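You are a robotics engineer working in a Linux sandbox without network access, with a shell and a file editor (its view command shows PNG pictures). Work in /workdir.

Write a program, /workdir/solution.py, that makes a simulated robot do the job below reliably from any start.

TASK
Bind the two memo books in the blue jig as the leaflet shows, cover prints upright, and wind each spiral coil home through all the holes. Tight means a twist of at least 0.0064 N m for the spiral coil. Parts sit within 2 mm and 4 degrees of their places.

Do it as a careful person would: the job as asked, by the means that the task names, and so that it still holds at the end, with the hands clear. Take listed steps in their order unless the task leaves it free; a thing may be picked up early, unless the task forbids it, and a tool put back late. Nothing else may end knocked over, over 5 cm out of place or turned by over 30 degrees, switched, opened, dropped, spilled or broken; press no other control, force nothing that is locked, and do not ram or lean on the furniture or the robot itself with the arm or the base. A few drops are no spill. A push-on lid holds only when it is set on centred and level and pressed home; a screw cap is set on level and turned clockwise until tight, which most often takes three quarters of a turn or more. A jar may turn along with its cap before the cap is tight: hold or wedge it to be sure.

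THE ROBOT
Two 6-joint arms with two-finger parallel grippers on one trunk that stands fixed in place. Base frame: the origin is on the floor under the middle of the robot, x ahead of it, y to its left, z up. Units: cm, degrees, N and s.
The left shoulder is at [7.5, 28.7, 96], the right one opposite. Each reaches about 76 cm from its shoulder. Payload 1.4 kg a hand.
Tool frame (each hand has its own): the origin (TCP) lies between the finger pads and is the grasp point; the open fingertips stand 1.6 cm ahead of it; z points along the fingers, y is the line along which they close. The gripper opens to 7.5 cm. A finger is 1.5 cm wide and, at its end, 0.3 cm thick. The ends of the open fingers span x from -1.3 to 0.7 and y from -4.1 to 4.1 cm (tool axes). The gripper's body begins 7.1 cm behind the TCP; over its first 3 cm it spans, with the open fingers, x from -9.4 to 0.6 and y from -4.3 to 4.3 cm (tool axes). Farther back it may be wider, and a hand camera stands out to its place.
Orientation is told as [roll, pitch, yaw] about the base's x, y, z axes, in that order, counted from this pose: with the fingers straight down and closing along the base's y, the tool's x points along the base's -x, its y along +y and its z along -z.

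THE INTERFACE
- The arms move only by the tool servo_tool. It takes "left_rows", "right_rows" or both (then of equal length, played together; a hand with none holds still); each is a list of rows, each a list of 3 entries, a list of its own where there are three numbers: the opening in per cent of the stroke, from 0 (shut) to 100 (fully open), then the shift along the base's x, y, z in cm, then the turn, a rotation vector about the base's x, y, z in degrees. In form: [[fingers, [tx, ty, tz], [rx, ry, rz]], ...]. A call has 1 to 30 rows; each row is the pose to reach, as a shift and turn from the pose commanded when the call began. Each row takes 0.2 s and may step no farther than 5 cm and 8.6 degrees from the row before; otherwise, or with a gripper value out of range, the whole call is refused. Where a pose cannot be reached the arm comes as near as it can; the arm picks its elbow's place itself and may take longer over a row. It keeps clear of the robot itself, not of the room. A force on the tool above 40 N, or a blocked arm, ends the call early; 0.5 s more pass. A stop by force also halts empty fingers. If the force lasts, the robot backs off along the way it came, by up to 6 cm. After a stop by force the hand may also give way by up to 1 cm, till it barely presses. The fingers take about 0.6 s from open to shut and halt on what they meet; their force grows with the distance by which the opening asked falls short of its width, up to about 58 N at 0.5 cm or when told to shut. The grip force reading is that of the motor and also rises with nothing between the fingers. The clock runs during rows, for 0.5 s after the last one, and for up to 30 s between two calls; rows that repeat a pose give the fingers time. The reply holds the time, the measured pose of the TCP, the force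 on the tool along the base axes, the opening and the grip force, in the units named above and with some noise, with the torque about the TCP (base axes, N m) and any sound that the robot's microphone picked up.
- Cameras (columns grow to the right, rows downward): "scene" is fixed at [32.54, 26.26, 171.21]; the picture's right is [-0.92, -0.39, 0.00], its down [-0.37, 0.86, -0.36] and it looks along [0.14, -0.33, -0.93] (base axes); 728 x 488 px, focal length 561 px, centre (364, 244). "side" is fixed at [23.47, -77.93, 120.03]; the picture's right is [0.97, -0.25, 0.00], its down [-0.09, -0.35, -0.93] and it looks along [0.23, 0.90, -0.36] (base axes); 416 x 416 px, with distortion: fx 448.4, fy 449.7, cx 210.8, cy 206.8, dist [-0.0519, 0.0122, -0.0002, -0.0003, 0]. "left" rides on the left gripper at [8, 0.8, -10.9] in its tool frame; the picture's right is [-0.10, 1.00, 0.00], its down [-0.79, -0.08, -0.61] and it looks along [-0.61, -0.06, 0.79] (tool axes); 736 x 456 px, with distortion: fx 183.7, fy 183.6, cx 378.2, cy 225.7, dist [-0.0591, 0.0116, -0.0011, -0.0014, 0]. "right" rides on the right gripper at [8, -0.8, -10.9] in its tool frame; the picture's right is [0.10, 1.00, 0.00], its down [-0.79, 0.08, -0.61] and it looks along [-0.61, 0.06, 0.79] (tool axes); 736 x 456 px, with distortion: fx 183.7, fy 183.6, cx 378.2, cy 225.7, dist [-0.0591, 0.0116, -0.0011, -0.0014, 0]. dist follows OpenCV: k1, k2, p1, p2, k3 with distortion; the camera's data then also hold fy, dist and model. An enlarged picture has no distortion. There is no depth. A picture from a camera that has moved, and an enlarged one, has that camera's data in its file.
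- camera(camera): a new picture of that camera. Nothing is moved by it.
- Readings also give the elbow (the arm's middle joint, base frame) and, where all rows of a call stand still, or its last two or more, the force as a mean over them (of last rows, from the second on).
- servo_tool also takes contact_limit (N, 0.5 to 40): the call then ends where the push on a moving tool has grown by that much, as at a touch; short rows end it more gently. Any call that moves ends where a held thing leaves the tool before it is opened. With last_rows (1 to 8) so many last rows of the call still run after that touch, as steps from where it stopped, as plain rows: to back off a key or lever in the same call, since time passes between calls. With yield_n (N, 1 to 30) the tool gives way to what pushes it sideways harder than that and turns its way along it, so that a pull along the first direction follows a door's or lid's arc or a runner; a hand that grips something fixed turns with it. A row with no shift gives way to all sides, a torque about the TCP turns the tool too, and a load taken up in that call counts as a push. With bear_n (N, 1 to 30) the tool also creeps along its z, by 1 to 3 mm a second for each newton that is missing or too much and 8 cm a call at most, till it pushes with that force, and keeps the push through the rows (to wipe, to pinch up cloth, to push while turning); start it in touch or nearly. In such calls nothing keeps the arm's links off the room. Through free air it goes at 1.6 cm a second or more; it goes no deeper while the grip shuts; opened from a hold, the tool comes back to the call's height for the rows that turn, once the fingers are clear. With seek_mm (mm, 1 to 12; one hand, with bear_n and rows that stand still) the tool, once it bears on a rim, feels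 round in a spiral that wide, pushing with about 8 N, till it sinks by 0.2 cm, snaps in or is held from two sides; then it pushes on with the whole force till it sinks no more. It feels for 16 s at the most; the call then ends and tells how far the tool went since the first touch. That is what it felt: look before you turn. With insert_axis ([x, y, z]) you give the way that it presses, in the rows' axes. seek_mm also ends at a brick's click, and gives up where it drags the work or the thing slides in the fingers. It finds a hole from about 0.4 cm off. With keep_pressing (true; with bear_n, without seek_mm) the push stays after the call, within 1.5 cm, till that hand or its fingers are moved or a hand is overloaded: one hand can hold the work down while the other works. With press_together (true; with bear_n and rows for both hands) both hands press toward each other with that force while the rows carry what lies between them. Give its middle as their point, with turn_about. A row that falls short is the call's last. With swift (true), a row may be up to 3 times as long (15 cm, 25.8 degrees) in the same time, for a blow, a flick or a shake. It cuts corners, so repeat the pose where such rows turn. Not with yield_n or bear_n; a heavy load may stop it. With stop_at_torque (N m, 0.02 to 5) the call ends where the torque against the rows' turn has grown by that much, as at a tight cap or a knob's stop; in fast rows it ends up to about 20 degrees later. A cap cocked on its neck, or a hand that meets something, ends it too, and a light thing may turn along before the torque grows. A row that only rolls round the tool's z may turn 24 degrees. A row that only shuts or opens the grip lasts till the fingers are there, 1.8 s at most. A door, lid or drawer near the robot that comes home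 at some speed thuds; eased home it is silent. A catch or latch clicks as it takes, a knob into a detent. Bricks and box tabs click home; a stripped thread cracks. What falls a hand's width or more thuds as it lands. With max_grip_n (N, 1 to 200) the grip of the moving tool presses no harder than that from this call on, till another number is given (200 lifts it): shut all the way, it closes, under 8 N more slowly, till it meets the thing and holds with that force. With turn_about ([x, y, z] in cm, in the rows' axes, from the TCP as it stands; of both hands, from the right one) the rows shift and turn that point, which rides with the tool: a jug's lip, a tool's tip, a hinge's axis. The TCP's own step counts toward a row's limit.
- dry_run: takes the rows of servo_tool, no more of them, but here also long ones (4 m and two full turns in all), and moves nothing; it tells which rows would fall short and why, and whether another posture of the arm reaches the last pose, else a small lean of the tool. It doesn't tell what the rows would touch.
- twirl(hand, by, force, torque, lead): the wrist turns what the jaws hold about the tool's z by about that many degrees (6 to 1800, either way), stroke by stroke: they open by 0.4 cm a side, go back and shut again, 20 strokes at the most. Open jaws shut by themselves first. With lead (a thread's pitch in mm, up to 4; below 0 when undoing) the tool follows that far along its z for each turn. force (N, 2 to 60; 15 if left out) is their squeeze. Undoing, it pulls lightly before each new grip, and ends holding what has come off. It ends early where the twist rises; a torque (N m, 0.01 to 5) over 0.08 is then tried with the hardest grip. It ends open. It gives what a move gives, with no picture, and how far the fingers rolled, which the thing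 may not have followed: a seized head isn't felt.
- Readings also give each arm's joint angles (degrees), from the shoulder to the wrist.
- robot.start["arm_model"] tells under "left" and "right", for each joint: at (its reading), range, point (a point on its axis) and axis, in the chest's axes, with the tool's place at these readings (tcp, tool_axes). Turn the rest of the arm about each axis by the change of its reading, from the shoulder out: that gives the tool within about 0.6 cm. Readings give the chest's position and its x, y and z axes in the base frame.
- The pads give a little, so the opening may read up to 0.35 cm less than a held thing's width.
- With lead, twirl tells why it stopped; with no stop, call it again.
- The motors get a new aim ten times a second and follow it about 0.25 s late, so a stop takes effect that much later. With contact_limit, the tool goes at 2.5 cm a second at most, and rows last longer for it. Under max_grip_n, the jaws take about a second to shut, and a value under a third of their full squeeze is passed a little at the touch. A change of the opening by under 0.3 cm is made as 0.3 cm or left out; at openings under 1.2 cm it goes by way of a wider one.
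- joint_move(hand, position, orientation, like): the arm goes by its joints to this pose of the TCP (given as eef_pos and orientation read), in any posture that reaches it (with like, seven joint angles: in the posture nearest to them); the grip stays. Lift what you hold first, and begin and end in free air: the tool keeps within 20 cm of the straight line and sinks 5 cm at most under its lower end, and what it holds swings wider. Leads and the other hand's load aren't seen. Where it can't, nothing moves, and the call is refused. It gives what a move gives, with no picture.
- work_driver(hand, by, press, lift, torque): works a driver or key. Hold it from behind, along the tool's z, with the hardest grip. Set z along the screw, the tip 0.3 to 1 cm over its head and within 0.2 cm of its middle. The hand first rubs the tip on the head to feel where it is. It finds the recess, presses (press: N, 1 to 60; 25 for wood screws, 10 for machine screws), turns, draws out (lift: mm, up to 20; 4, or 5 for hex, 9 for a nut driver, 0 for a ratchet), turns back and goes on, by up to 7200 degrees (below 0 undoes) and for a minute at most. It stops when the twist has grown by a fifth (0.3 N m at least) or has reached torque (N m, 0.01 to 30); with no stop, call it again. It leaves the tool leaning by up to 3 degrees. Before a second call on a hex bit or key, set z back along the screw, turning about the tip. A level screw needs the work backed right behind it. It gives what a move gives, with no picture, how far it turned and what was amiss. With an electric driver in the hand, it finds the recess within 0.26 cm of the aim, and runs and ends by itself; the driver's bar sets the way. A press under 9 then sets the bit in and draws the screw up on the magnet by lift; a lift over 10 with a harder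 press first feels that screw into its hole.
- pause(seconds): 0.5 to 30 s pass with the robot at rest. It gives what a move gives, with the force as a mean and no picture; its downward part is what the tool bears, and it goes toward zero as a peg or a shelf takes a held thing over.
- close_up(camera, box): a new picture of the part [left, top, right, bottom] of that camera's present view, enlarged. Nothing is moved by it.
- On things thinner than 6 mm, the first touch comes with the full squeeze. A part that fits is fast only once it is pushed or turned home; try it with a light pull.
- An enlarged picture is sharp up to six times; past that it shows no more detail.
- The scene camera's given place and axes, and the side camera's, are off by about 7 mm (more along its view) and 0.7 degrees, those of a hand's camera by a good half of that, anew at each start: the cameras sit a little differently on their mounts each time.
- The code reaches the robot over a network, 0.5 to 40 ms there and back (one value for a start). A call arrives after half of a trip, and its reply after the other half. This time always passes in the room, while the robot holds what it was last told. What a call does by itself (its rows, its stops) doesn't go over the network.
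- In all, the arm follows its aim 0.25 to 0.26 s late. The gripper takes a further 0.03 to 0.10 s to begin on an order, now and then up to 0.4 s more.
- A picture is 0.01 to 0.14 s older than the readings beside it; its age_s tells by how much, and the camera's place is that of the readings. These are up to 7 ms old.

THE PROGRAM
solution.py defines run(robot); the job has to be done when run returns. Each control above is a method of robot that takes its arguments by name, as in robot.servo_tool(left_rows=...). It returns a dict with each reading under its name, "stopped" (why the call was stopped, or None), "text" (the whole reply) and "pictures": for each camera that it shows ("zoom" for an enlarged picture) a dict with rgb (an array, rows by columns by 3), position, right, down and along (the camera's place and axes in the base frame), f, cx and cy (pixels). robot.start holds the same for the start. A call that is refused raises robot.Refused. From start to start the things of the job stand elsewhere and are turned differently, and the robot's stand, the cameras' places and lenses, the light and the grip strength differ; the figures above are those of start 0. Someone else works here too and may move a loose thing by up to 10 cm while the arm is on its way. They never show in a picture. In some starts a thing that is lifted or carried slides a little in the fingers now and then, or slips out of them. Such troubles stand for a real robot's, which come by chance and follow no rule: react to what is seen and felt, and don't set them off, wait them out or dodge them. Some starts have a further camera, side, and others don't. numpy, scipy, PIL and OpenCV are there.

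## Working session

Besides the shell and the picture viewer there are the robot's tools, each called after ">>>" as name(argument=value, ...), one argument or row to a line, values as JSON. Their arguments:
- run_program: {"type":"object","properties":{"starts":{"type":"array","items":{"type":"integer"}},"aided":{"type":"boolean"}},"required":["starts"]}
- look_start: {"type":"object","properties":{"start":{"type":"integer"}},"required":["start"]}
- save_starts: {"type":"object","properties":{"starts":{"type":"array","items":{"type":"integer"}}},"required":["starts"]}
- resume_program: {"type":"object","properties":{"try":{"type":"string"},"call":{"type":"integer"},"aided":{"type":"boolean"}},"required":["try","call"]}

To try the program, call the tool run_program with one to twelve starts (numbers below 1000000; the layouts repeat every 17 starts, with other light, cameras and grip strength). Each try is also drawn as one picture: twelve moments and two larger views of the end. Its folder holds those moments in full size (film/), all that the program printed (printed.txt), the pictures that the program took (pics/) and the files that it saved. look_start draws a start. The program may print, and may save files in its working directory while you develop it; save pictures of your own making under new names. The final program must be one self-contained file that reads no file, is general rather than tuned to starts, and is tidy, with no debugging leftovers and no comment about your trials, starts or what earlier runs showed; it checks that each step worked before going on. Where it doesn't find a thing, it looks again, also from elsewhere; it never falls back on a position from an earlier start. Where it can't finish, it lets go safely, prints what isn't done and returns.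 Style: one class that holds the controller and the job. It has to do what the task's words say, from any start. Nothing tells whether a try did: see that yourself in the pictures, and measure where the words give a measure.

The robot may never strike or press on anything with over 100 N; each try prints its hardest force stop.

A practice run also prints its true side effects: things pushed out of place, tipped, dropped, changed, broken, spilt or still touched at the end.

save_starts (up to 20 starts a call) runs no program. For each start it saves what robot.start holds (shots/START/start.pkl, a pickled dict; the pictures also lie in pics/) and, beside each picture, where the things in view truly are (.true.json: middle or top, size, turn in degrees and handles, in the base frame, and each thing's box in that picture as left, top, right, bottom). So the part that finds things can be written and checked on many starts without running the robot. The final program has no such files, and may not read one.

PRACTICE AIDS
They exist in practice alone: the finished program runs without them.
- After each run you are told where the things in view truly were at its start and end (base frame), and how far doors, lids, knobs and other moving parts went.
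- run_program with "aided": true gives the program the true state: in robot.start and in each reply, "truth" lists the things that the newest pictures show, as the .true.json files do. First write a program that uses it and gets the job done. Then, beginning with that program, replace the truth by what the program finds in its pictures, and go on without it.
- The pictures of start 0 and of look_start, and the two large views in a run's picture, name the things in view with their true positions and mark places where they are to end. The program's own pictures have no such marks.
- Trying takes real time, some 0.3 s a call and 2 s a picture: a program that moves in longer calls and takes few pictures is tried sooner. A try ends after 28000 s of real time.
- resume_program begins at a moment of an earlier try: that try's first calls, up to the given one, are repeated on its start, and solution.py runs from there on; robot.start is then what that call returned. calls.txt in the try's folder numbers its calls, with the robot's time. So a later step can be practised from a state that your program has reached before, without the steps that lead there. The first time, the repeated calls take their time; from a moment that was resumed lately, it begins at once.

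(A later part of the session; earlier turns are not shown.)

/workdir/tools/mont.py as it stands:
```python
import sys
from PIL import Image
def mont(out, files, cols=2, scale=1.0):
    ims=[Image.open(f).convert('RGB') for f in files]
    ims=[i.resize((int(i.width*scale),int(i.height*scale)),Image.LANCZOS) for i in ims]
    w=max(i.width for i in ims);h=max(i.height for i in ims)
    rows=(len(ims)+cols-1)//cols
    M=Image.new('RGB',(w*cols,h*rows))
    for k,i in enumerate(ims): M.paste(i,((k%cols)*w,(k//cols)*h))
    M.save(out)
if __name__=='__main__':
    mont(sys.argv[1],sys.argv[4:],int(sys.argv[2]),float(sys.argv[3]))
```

View /workdir/v/a.png

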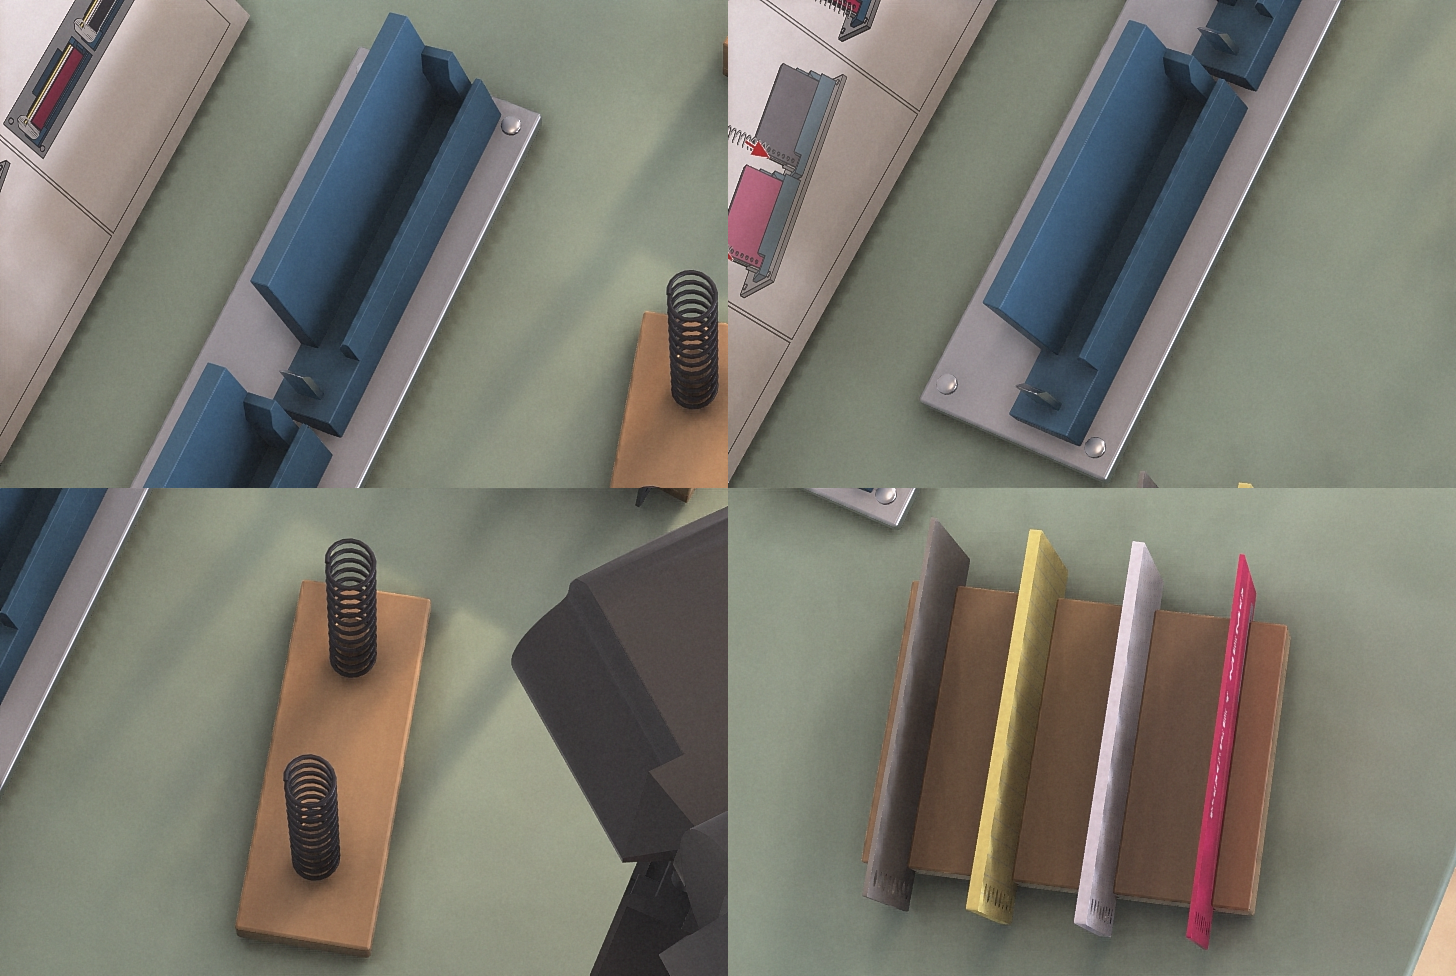

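View /workdir/v/b.png

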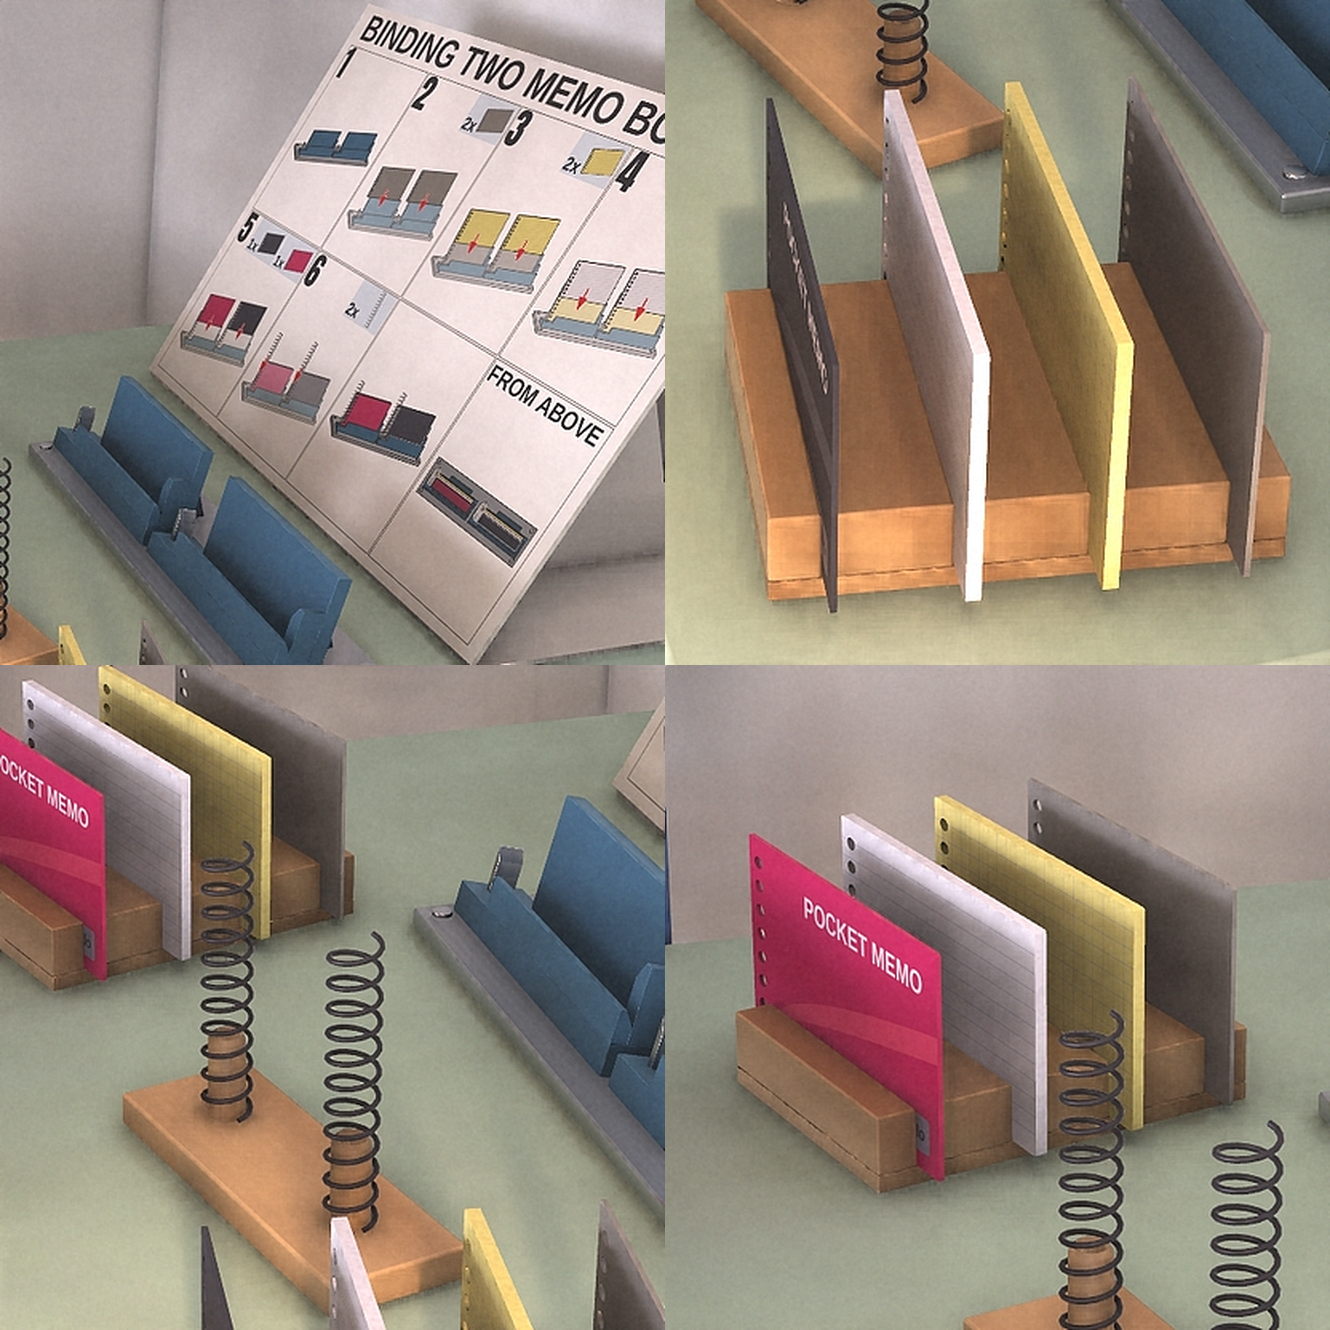

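View /workdir/v/c.png

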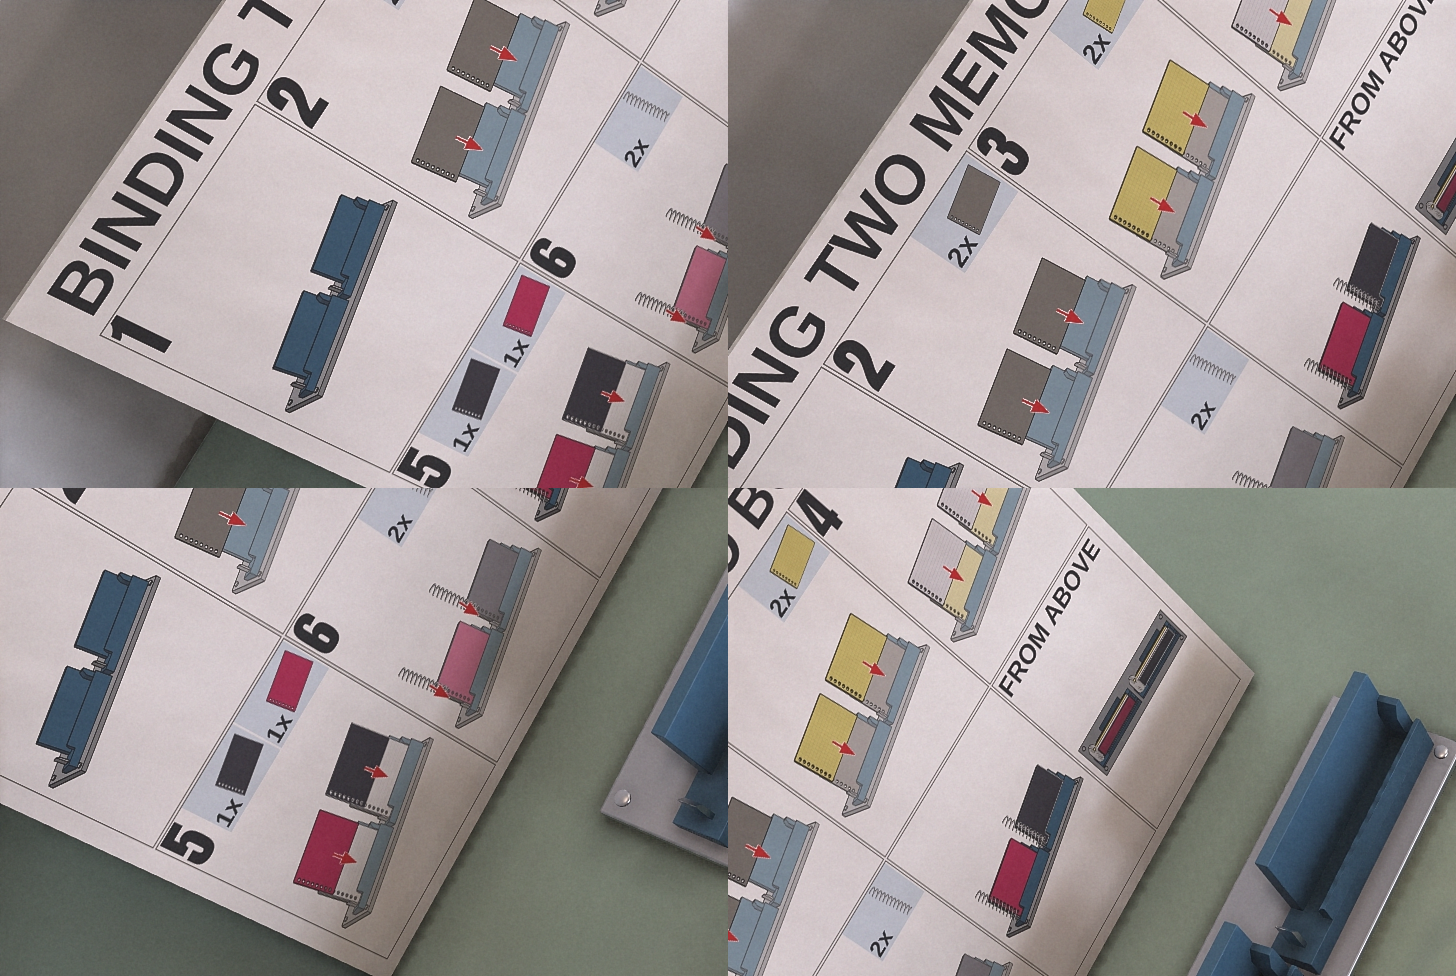

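```bash
cd /workdir; python3 tools/mont.py v/a.png 3 0.85 shots/{1,2,3,4,5,6,7,8,9}/pics/000_scene.png; python3 tools/mont.py v/b.png 3 0.85 shots/{10,11,12,13,14,15,16}/pics/000_scene.png
python3 - <<'EOF'
import pickle, json
for s in range(17):
    d=pickle.load(open(f'shots/{s}/start.pkl','rb'))
    print('---',s, d['left_eef_pos'], d['right_eef_pos'], d['chest position'], list(d['pictures'].keys()), d['pictures']['scene']['position'], d['pictures']['scene']['f'], d['pictures']['scene']['rgb'].shape, d['pictures']['left']['f'], d['pictures']['left']['rgb'].shape)
    th={}
    for cam in ['scene','left','right','side']:
        try:
            for t in json.load(open(f'shots/{s}/pics/000_{cam}.true.json'))['things']:
                th[(t['name'],tuple(t['centre']))]=t
        except Exception as e: pass
    print('; '.join(f"{t['name']} {t['centre']} {t['yaw']}" + (f" {t['size']}" if s<3 else '') for t in th.values()))
EOF
```

```text
--- 0 [25.11, 10.16, 101.69] [24.94, -11.02, 102.37] [0.01, 0.01, 96.0] ['scene', 'right', 'left', 'side'] [ 32.54  26.26 171.21] 560.9 (488, 728, 3) 183.7 (456, 736, 3)
back board [53.2, 21.4, 78.4] -74.0 [12.7, 0.2, 7.6]; squared block [49.7, 20.4, 78.4] -74.0 [12.7, 0.4, 7.6]; ruled block [46.3, 19.4, 78.4] -74.0 [12.7, 0.4, 7.6]; front cover [42.8, 18.4, 78.4] -74.0 [12.7, 0.2, 7.6]; back board [50.0, -25.7, 78.4] -98.0 [12.7, 0.2, 7.6]; squared block [46.4, -25.2, 78.4] -98.0 [12.7, 0.4, 7.6]; ruled block [42.9, -24.7, 78.4] -98.0 [12.7, 0.4, 7.6]; front cover [39.3, -24.2, 78.4] -98.0 [12.7, 0.2, 7.6]; spiral coil [45.9, 0.1, 80.1] -77.0 [1.8, 1.8, 9.8]; spiral coil [47.7, -7.6, 80.1] -77.0 [1.8, 1.8, 9.8]; peg board [46.8, -3.8, 76.1] -77.0 [14.0, 5.0, 4.2]; sheet rack [48.0, 19.9, 75.3] -74.0 [10.0, 13.8, 2.6]; sheet rack [44.6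, -25.0, 75.3] -98.0 [10.0, 13.8, 2.6]
--- 1 [29.66, 14.99, 98.07] [26.59, -6.54, 98.06] [-0.0, -0.01, 96.01] ['scene', 'right', 'left', 'side'] [ 67.35 -23.64 203.85] 670.4 (488, 728, 3) 183.7 (456, 736, 3)
back board [42.8, 25.0, 78.4] -96.0 [12.7, 0.2, 7.6]; squared block [39.3, 25.4, 78.4] -96.0 [12.7, 0.4, 7.6]; ruled block [35.7, 25.8, 78.4] -96.0 [12.7, 0.4, 7.6]; front cover [32.1, 26.2, 78.4] -96.0 [12.7, 0.2, 7.6]; back board [40.2, -16.8, 78.4] -93.0 [12.7, 0.2, 7.6]; squared block [36.6, -16.7, 78.4] -93.0 [12.7, 0.4, 7.6]; ruled block [33.0, -16.5, 78.4] -93.0 [12.7, 0.4, 7.6]; front cover [29.4, -16.3, 78.4] -93.0 [12.7, 0.2, 7.6]; spiral coil [36.4, 12.4, 80.1] -113.0 [1.8, 1.8, 9.8]; spiral coil [33.3, 5.0, 80.1] -113.0 [1.8, 1.8, 9.8]; peg board [34.8, 8.7, 76.1] -113.0 [14.0, 5.0, 4.2]; sheet rack [34.8, -16.6, 75.3] -93.0 [10.0, 13.8, 2.6]; sheet rack [37.5, 25.6, 75.3] -96.0 [10.0, 13.8, 2.6]; leaflet [66.7, -4.8, 87.3] -87.0 [42.0, 19.3, 26.5]
--- 2 [30.0, 25.91, 98.06] [27.07, 1.01, 98.06] [-0.01, -0.0, 96.0] ['scene', 'right', 'left', 'side'] [  3.03   8.29 171.85] 656.6 (488, 728, 3) 183.7 (456, 736, 3)
back board [35.5, 33.0, 78.4] -87.0 [12.7, 0.2, 7.6]; squared block [31.9, 32.8, 78.4] -87.0 [12.7, 0.4, 7.6]; ruled block [28.3, 32.6, 78.4] -87.0 [12.7, 0.4, 7.6]; front cover [24.7, 32.4, 78.4] -87.0 [12.7, 0.2, 7.6]; back board [35.5, -7.5, 78.4] -71.0 [12.7, 0.2, 7.6]; squared block [32.1, -8.6, 78.4] -71.0 [12.7, 0.4, 7.6]; ruled block [28.7, -9.8, 78.4] -71.0 [12.7, 0.4, 7.6]; front cover [25.3, -11.0, 78.4] -71.0 [12.7, 0.2, 7.6]; spiral coil [26.1, 16.6, 80.1] -83.0 [1.8, 1.8, 9.8]; spiral coil [27.0, 8.7, 80.1] -83.0 [1.8, 1.8, 9.8]; sheet rack [30.1, 32.7, 75.3] -87.0 [10.0, 13.8, 2.6]; sheet rack [30.4, -9.2, 75.3] -71.0 [10.0, 13.8, 2.6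]; peg board [26.6, 12.7, 76.1] -83.0 [14.0, 5.0, 4.2]; leaflet [67.2, 5.8, 87.3] -89.0 [42.0, 19.3, 26.5]
--- 3 [32.97, 21.65, 98.0] [28.81, -42.34, 97.7] [0.0, 0.01, 96.0] ['scene', 'right', 'left', 'side'] [ 17.23 -32.18 176.42] 670.4 (488, 728, 3) 183.7 (456, 736, 3)
back board [43.8, 23.6, 78.4] -103.0; squared block [40.3, 24.5, 78.4] -103.0; ruled block [36.8, 25.3, 78.4] -103.0; front cover [33.3, 26.1, 78.4] -103.0; back board [45.8, -8.8, 78.4] -63.0; squared block [42.6, -10.5, 78.4] -63.0; ruled block [39.4, -12.1, 78.4] -63.0; front cover [36.2, -13.8, 78.4] -63.0; spiral coil [36.0, 10.2, 80.1] -119.0; spiral coil [32.2, 3.2, 80.1] -119.0; sheet rack [38.5, 24.8, 75.3] -103.0; peg board [34.1, 6.7, 76.1] -119.0; type galley [41.5, -65.5, 74.4] -90.0; sheet rack [41.0, -11.3, 75.3] -63.0; leaflet [70.2, 13.4, 87.3] -89.0
--- 4 [28.62, 16.94, 100.8] [26.43, -6.34, 98.07] [0.01, 0.01, 96.0] ['scene', 'right', 'left', 'side'] [ 57.25   8.35 172.01] 556.4 (488, 728, 3) 183.7 (456, 736, 3)
back board [49.7, 32.0, 78.4] -87.0; squared block [46.1, 31.8, 78.4] -87.0; ruled block [42.5, 31.6, 78.4] -87.0; front cover [38.9, 31.4, 78.4] -87.0; back board [56.1, -10.0, 78.4] -80.0; squared block [52.5, -10.7, 78.4] -80.0; ruled block [49.0, -11.3, 78.4] -80.0; front cover [45.5, -12.0, 78.4] -80.0; spiral coil [44.6, 11.0, 80.1] -98.0; spiral coil [43.5, 3.1, 80.1] -98.0; peg board [44.0, 7.0, 76.1] -98.0; sheet rack [44.3, 31.7, 75.3] -87.0; sheet rack [50.8, -11.0, 75.3] -80.0
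--- 5 [31.03, 11.8, 98.13] [30.63, -13.17, 98.05] [0.0, 0.0, 96.02] ['scene', 'right', 'left', 'side'] [-12.7   -1.06 202.6 ] 670.4 (488, 728, 3) 183.7 (456, 736, 3)
back board [39.0, 19.5, 78.4] -77.0; squared block [35.5, 18.7, 78.4] -77.0; ruled block [32.0, 17.8, 78.4] -77.0; front cover [28.4, 17.0, 78.4] -77.0; back board [39.1, -16.3, 78.4] -82.0; squared block [35.5, -16.8, 78.4] -82.0; ruled block [32.0, -17.3, 78.4] -82.0; front cover [28.4, -17.8, 78.4] -82.0; spiral coil [41.0, 4.0, 80.1] -84.0; spiral coil [41.8, -4.0, 80.1] -84.0; sheet rack [33.8, -17.1, 75.3] -82.0; sheet rack [33.7, 18.2, 75.3] -77.0; peg board [41.4, 0.0, 76.1] -84.0; leaflet [66.7, 9.0, 87.3] -90.0
--- 6 [33.61, 20.77, 98.09] [26.66, -5.25, 100.48] [0.01, -0.02, 95.99] ['scene', 'right', 'left', 'side'] [ 48.81  18.73 177.18] 555.1 (488, 728, 3) 183.7 (456, 736, 3)
back board [56.7, 32.7, 78.4] -63.0; squared block [53.5, 31.1, 78.4] -63.0; ruled block [50.2, 29.5, 78.4] -63.0; front cover [47.0, 27.9, 78.4] -63.0; back board [48.7, -17.4, 78.4] -100.0; squared block [45.1, -16.8, 78.4] -100.0; ruled block [41.6, -16.2, 78.4] -100.0; front cover [38.0, -15.5, 78.4] -100.0; spiral coil [41.5, 6.8, 80.1] -56.0; spiral coil [46.0, 0.1, 80.1] -56.0; sheet rack [51.9, 30.3, 75.3] -63.0; peg board [43.8, 3.5, 76.1] -56.0; sheet rack [43.3, -16.5, 75.3] -100.0; parts bin [17.0, 59.0, 109.3] 0.0
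--- 7 [30.21, 25.78, 98.03] [26.8, -2.53, 98.12] [0.01, -0.0, 96.0] ['scene', 'right', 'left', 'side'] [  1.12  34.41 203.58] 670.4 (488, 728, 3) 183.7 (456, 736, 3)
back board [39.8, 31.9, 78.4] -101.0; squared block [36.3, 32.5, 78.4] -101.0; ruled block [32.7, 33.2, 78.4] -101.0; front cover [29.2, 33.9, 78.4] -101.0; back board [36.3, -14.9, 78.4] -126.0; squared block [33.4, -12.7, 78.4] -126.0; ruled block [30.5, -10.6, 78.4] -126.0; front cover [27.7, -8.5, 78.4] -126.0; spiral coil [35.3, 15.7, 80.1] -100.0; spiral coil [33.9, 7.8, 80.1] -100.0; sheet rack [34.5, 32.9, 75.3] -101.0; sheet rack [32.0, -11.7, 75.3] -126.0; peg board [34.6, 11.7, 76.1] -100.0; leaflet [67.1, 14.2, 87.3] -92.0
--- 8 [31.88, 23.52, 98.02] [26.54, -4.7, 98.12] [0.0, 0.02, 95.97] ['scene', 'right', 'left', 'side'] [ 28.32 -15.95 172.31] 583.8 (488, 728, 3) 183.7 (456, 736, 3)
back board [58.6, 36.7, 78.4] -86.0; squared block [55.0, 36.4, 78.4] -86.0; ruled block [51.4, 36.2, 78.4] -86.0; front cover [47.8, 35.9, 78.4] -86.0; back board [48.5, -6.2, 78.4] -89.0; squared block [44.9, -6.3, 78.4] -89.0; ruled block [41.3, -6.3, 78.4] -89.0; front cover [37.7, -6.4, 78.4] -89.0; spiral coil [47.9, 16.4, 80.1] -87.0; spiral coil [48.3, 8.4, 80.1] -87.0; sheet rack [43.1, -6.3, 75.3] -89.0; peg board [48.1, 12.4, 76.1] -87.0; sheet rack [53.2, 36.3, 75.3] -86.0; parts bin [17.0, 64.0, 109.3] 0.0
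--- 9 [28.44, 17.29, 101.02] [26.71, -6.06, 98.04] [-0.01, -0.01, 96.01] ['scene', 'right', 'left', 'side'] [ 49.27  32.04 170.92] 510.6 (488, 728, 3) 183.7 (456, 736, 3)
back board [43.6, 29.9, 78.4] -88.0; squared block [40.0, 29.8, 78.4] -88.0; ruled block [36.4, 29.6, 78.4] -88.0; front cover [32.8, 29.5, 78.4] -88.0; back board [43.9, -19.1, 78.4] -86.0; squared block [40.3, -19.3, 78.4] -86.0; ruled block [36.8, -19.5, 78.4] -86.0; front cover [33.2, -19.8, 78.4] -86.0; spiral coil [41.0, 17.4, 80.1] -81.0; spiral coil [42.2, 9.5, 80.1] -81.0; sheet rack [38.6, -19.4, 75.3] -86.0; peg board [41.6, 13.4, 76.1] -81.0; sheet rack [38.2, 29.7, 75.3] -88.0; parts bin [17.0, 59.0, 109.3] 0.0
--- 10 [31.61, 23.84, 98.03] [29.91, -40.35, 97.68] [-0.02, -0.01, 96.0] ['scene', 'right', 'left', 'side'] [ -4.13 -12.33 207.82] 670.4 (488, 728, 3) 183.7 (456, 736, 3)
back board [42.5, 27.4, 78.4] -106.0; squared block [39.1, 28.4, 78.4] -106.0; ruled block [35.6, 29.4, 78.4] -106.0; front cover [32.1, 30.3, 78.4] -106.0; back board [43.2, -5.5, 78.4] -87.0; squared block [39.6, -5.6, 78.4] -87.0; ruled block [36.0, -5.8, 78.4] -87.0; front cover [32.4, -6.0, 78.4] -87.0; spiral coil [37.7, 15.0, 80.1] -62.0; spiral coil [41.5, 8.0, 80.1] -62.0; sheet rack [37.3, 28.9, 75.3] -106.0; peg board [39.6, 11.5, 76.1] -62.0; type galley [41.5, -65.5, 74.4] -90.0; sheet rack [37.8, -5.7, 75.3] -87.0; leaflet [70.1, 8.8, 87.3] -90.0
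--- 11 [29.11, 16.33, 100.86] [27.78, -44.1, 97.75] [-0.01, -0.01, 95.99] ['scene', 'right', 'left', 'side'] [ 16.83 -30.58 175.1 ] 670.4 (488, 728, 3) 183.7 (456, 736, 3)
back board [46.8, 29.7, 78.4] -74.0; squared block [43.4, 28.7, 78.4] -74.0; ruled block [39.9, 27.7, 78.4] -74.0; front cover [36.5, 26.7, 78.4] -74.0; back board [44.5, -18.5, 78.4] -99.0; squared block [40.9, -18.0, 78.4] -99.0; ruled block [37.4, -17.4, 78.4] -99.0; front cover [33.8, -16.9, 78.4] -99.0; spiral coil [38.1, 1.9, 80.1] -127.0; spiral coil [33.3, -4.5, 80.1] -127.0; sheet rack [41.7, 28.1, 75.3] -74.0; peg board [35.7, -1.3, 76.1] -127.0; sheet rack [39.2, -17.7, 75.3] -99.0; type galley [41.5, -70.5, 74.4] -90.0
--- 12 [25.32, 9.74, 100.43] [31.08, -11.83, 98.05] [0.02, 0.01, 95.99] ['scene', 'right', 'left', 'side'] [ 47.62  -7.38 211.25] 670.4 (488, 728, 3) 183.7 (456, 736, 3)
back board [39.5, 26.6, 78.4] -96.0; squared block [35.9, 27.0, 78.4] -96.0; ruled block [32.3, 27.4, 78.4] -96.0; front cover [28.7, 27.7, 78.4] -96.0; back board [39.7, -26.0, 78.4] -100.0; squared block [36.2, -25.4, 78.4] -100.0; ruled block [32.6, -24.8, 78.4] -100.0; front cover [29.1, -24.2, 78.4] -100.0; spiral coil [36.0, -4.1, 80.1] -67.0; spiral coil [39.2, -11.4, 80.1] -67.0; peg board [37.6, -7.7, 76.1] -67.0; sheet rack [34.4, -25.1, 75.3] -100.0; sheet rack [34.1, 27.2, 75.3] -96.0; leaflet [64.6, 7.6, 87.3] -97.0
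--- 13 [31.95, 40.38, 98.06] [30.97, -37.27, 97.61] [0.01, -0.01, 96.0] ['scene', 'right', 'left', 'side'] [  8.21 -13.22 175.77] 596.7 (488, 728, 3) 183.7 (456, 736, 3)
back board [48.3, 37.4, 78.4] -104.0; squared block [44.8, 38.3, 78.4] -104.0; ruled block [41.3, 39.2, 78.4] -104.0; front cover [37.8, 40.1, 78.4] -104.0; back board [44.2, -0.1, 78.4] -88.0; squared block [40.6, -0.3, 78.4] -88.0; ruled block [37.0, -0.4, 78.4] -88.0; front cover [33.4, -0.5, 78.4] -88.0; spiral coil [39.4, 21.9, 80.1] -105.0; spiral coil [37.4, 14.2, 80.1] -105.0; sheet rack [43.1, 38.7, 75.3] -104.0; peg board [38.4, 18.1, 76.1] -105.0; type galley [41.5, -60.5, 74.4] -90.0; parts bin [12.0, 69.0, 109.3] 0.0; sheet rack [38.8, -0.4, 75.3] -88.0
--- 14 [29.02, 16.56, 98.02] [26.27, -6.85, 98.07] [0.01, 0.01, 96.0] ['scene', 'right', 'left', 'side'] [  1.97   1.73 147.99] 294.6 (488, 728, 3) 183.7 (456, 736, 3)
back board [45.4, 23.3, 78.4] -101.0; squared block [41.9, 23.9, 78.4] -101.0; ruled block [38.3, 24.6, 78.4] -101.0; front cover [34.8, 25.3, 78.4] -101.0; back board [45.1, -12.4, 78.4] -93.0; squared block [41.5, -12.2, 78.4] -93.0; ruled block [37.9, -12.0, 78.4] -93.0; front cover [34.3, -11.8, 78.4] -93.0; spiral coil [44.0, 7.1, 80.1] -99.0; spiral coil [42.7, -0.8, 80.1] -99.0; sheet rack [39.7, -12.2, 75.3] -93.0; sheet rack [40.1, 24.3, 75.3] -101.0; peg board [43.4, 3.1, 76.1] -99.0; leaflet [68.9, 13.0, 87.3] -99.0
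--- 15 [25.47, 9.81, 101.31] [26.45, -7.65, 101.68] [0.01, -0.01, 96.01] ['scene', 'right', 'left', 'side'] [ 65.27 -11.57 171.53] 599.9 (488, 728, 3) 183.7 (456, 736, 3)
back board [55.3, 24.1, 78.4] -65.0; squared block [52.0, 22.6, 78.4] -65.0; ruled block [48.8, 21.1, 78.4] -65.0; front cover [45.5, 19.6, 78.4] -65.0; back board [49.8, -17.4, 78.4] -81.0; squared block [46.2, -18.0, 78.4] -81.0; ruled block [42.7, -18.6, 78.4] -81.0; front cover [39.1, -19.1, 78.4] -81.0; spiral coil [41.6, 9.0, 80.1] -96.0; spiral coil [40.7, 1.1, 80.1] -96.0; peg board [41.2, 5.0, 76.1] -96.0; sheet rack [44.4, -18.3, 75.3] -81.0; sheet rack [50.4, 21.9, 75.3] -65.0
--- 16 [31.78, 23.43, 98.07] [29.91, -40.2, 97.75] [0.0, 0.01, 95.99] ['scene', 'right', 'left', 'side'] [ 57.35 -10.17 178.21] 549.8 (488, 728, 3) 183.7 (456, 736, 3)
back board [43.5, 35.6, 78.4] -60.0; squared block [40.4, 33.8, 78.4] -60.0; ruled block [37.3, 32.0, 78.4] -60.0; front cover [34.1, 30.2, 78.4] -60.0; back board [40.2, -15.4, 78.4] -112.0; squared block [36.9, -14.0, 78.4] -112.0; ruled block [33.6, -12.7, 78.4] -112.0; front cover [30.2, -11.3, 78.4] -112.0; spiral coil [30.9, 18.9, 80.1] -56.0; spiral coil [35.3, 12.2, 80.1] -56.0; peg board [33.1, 15.5, 76.1] -56.0; sheet rack [38.8, 32.9, 75.3] -60.0; sheet rack [35.2, -13.4, 75.3] -112.0; type galley [41.5, -65.5, 74.4] -90.0; leaflet [70.0, 7.1, 87.3] -90.0
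```

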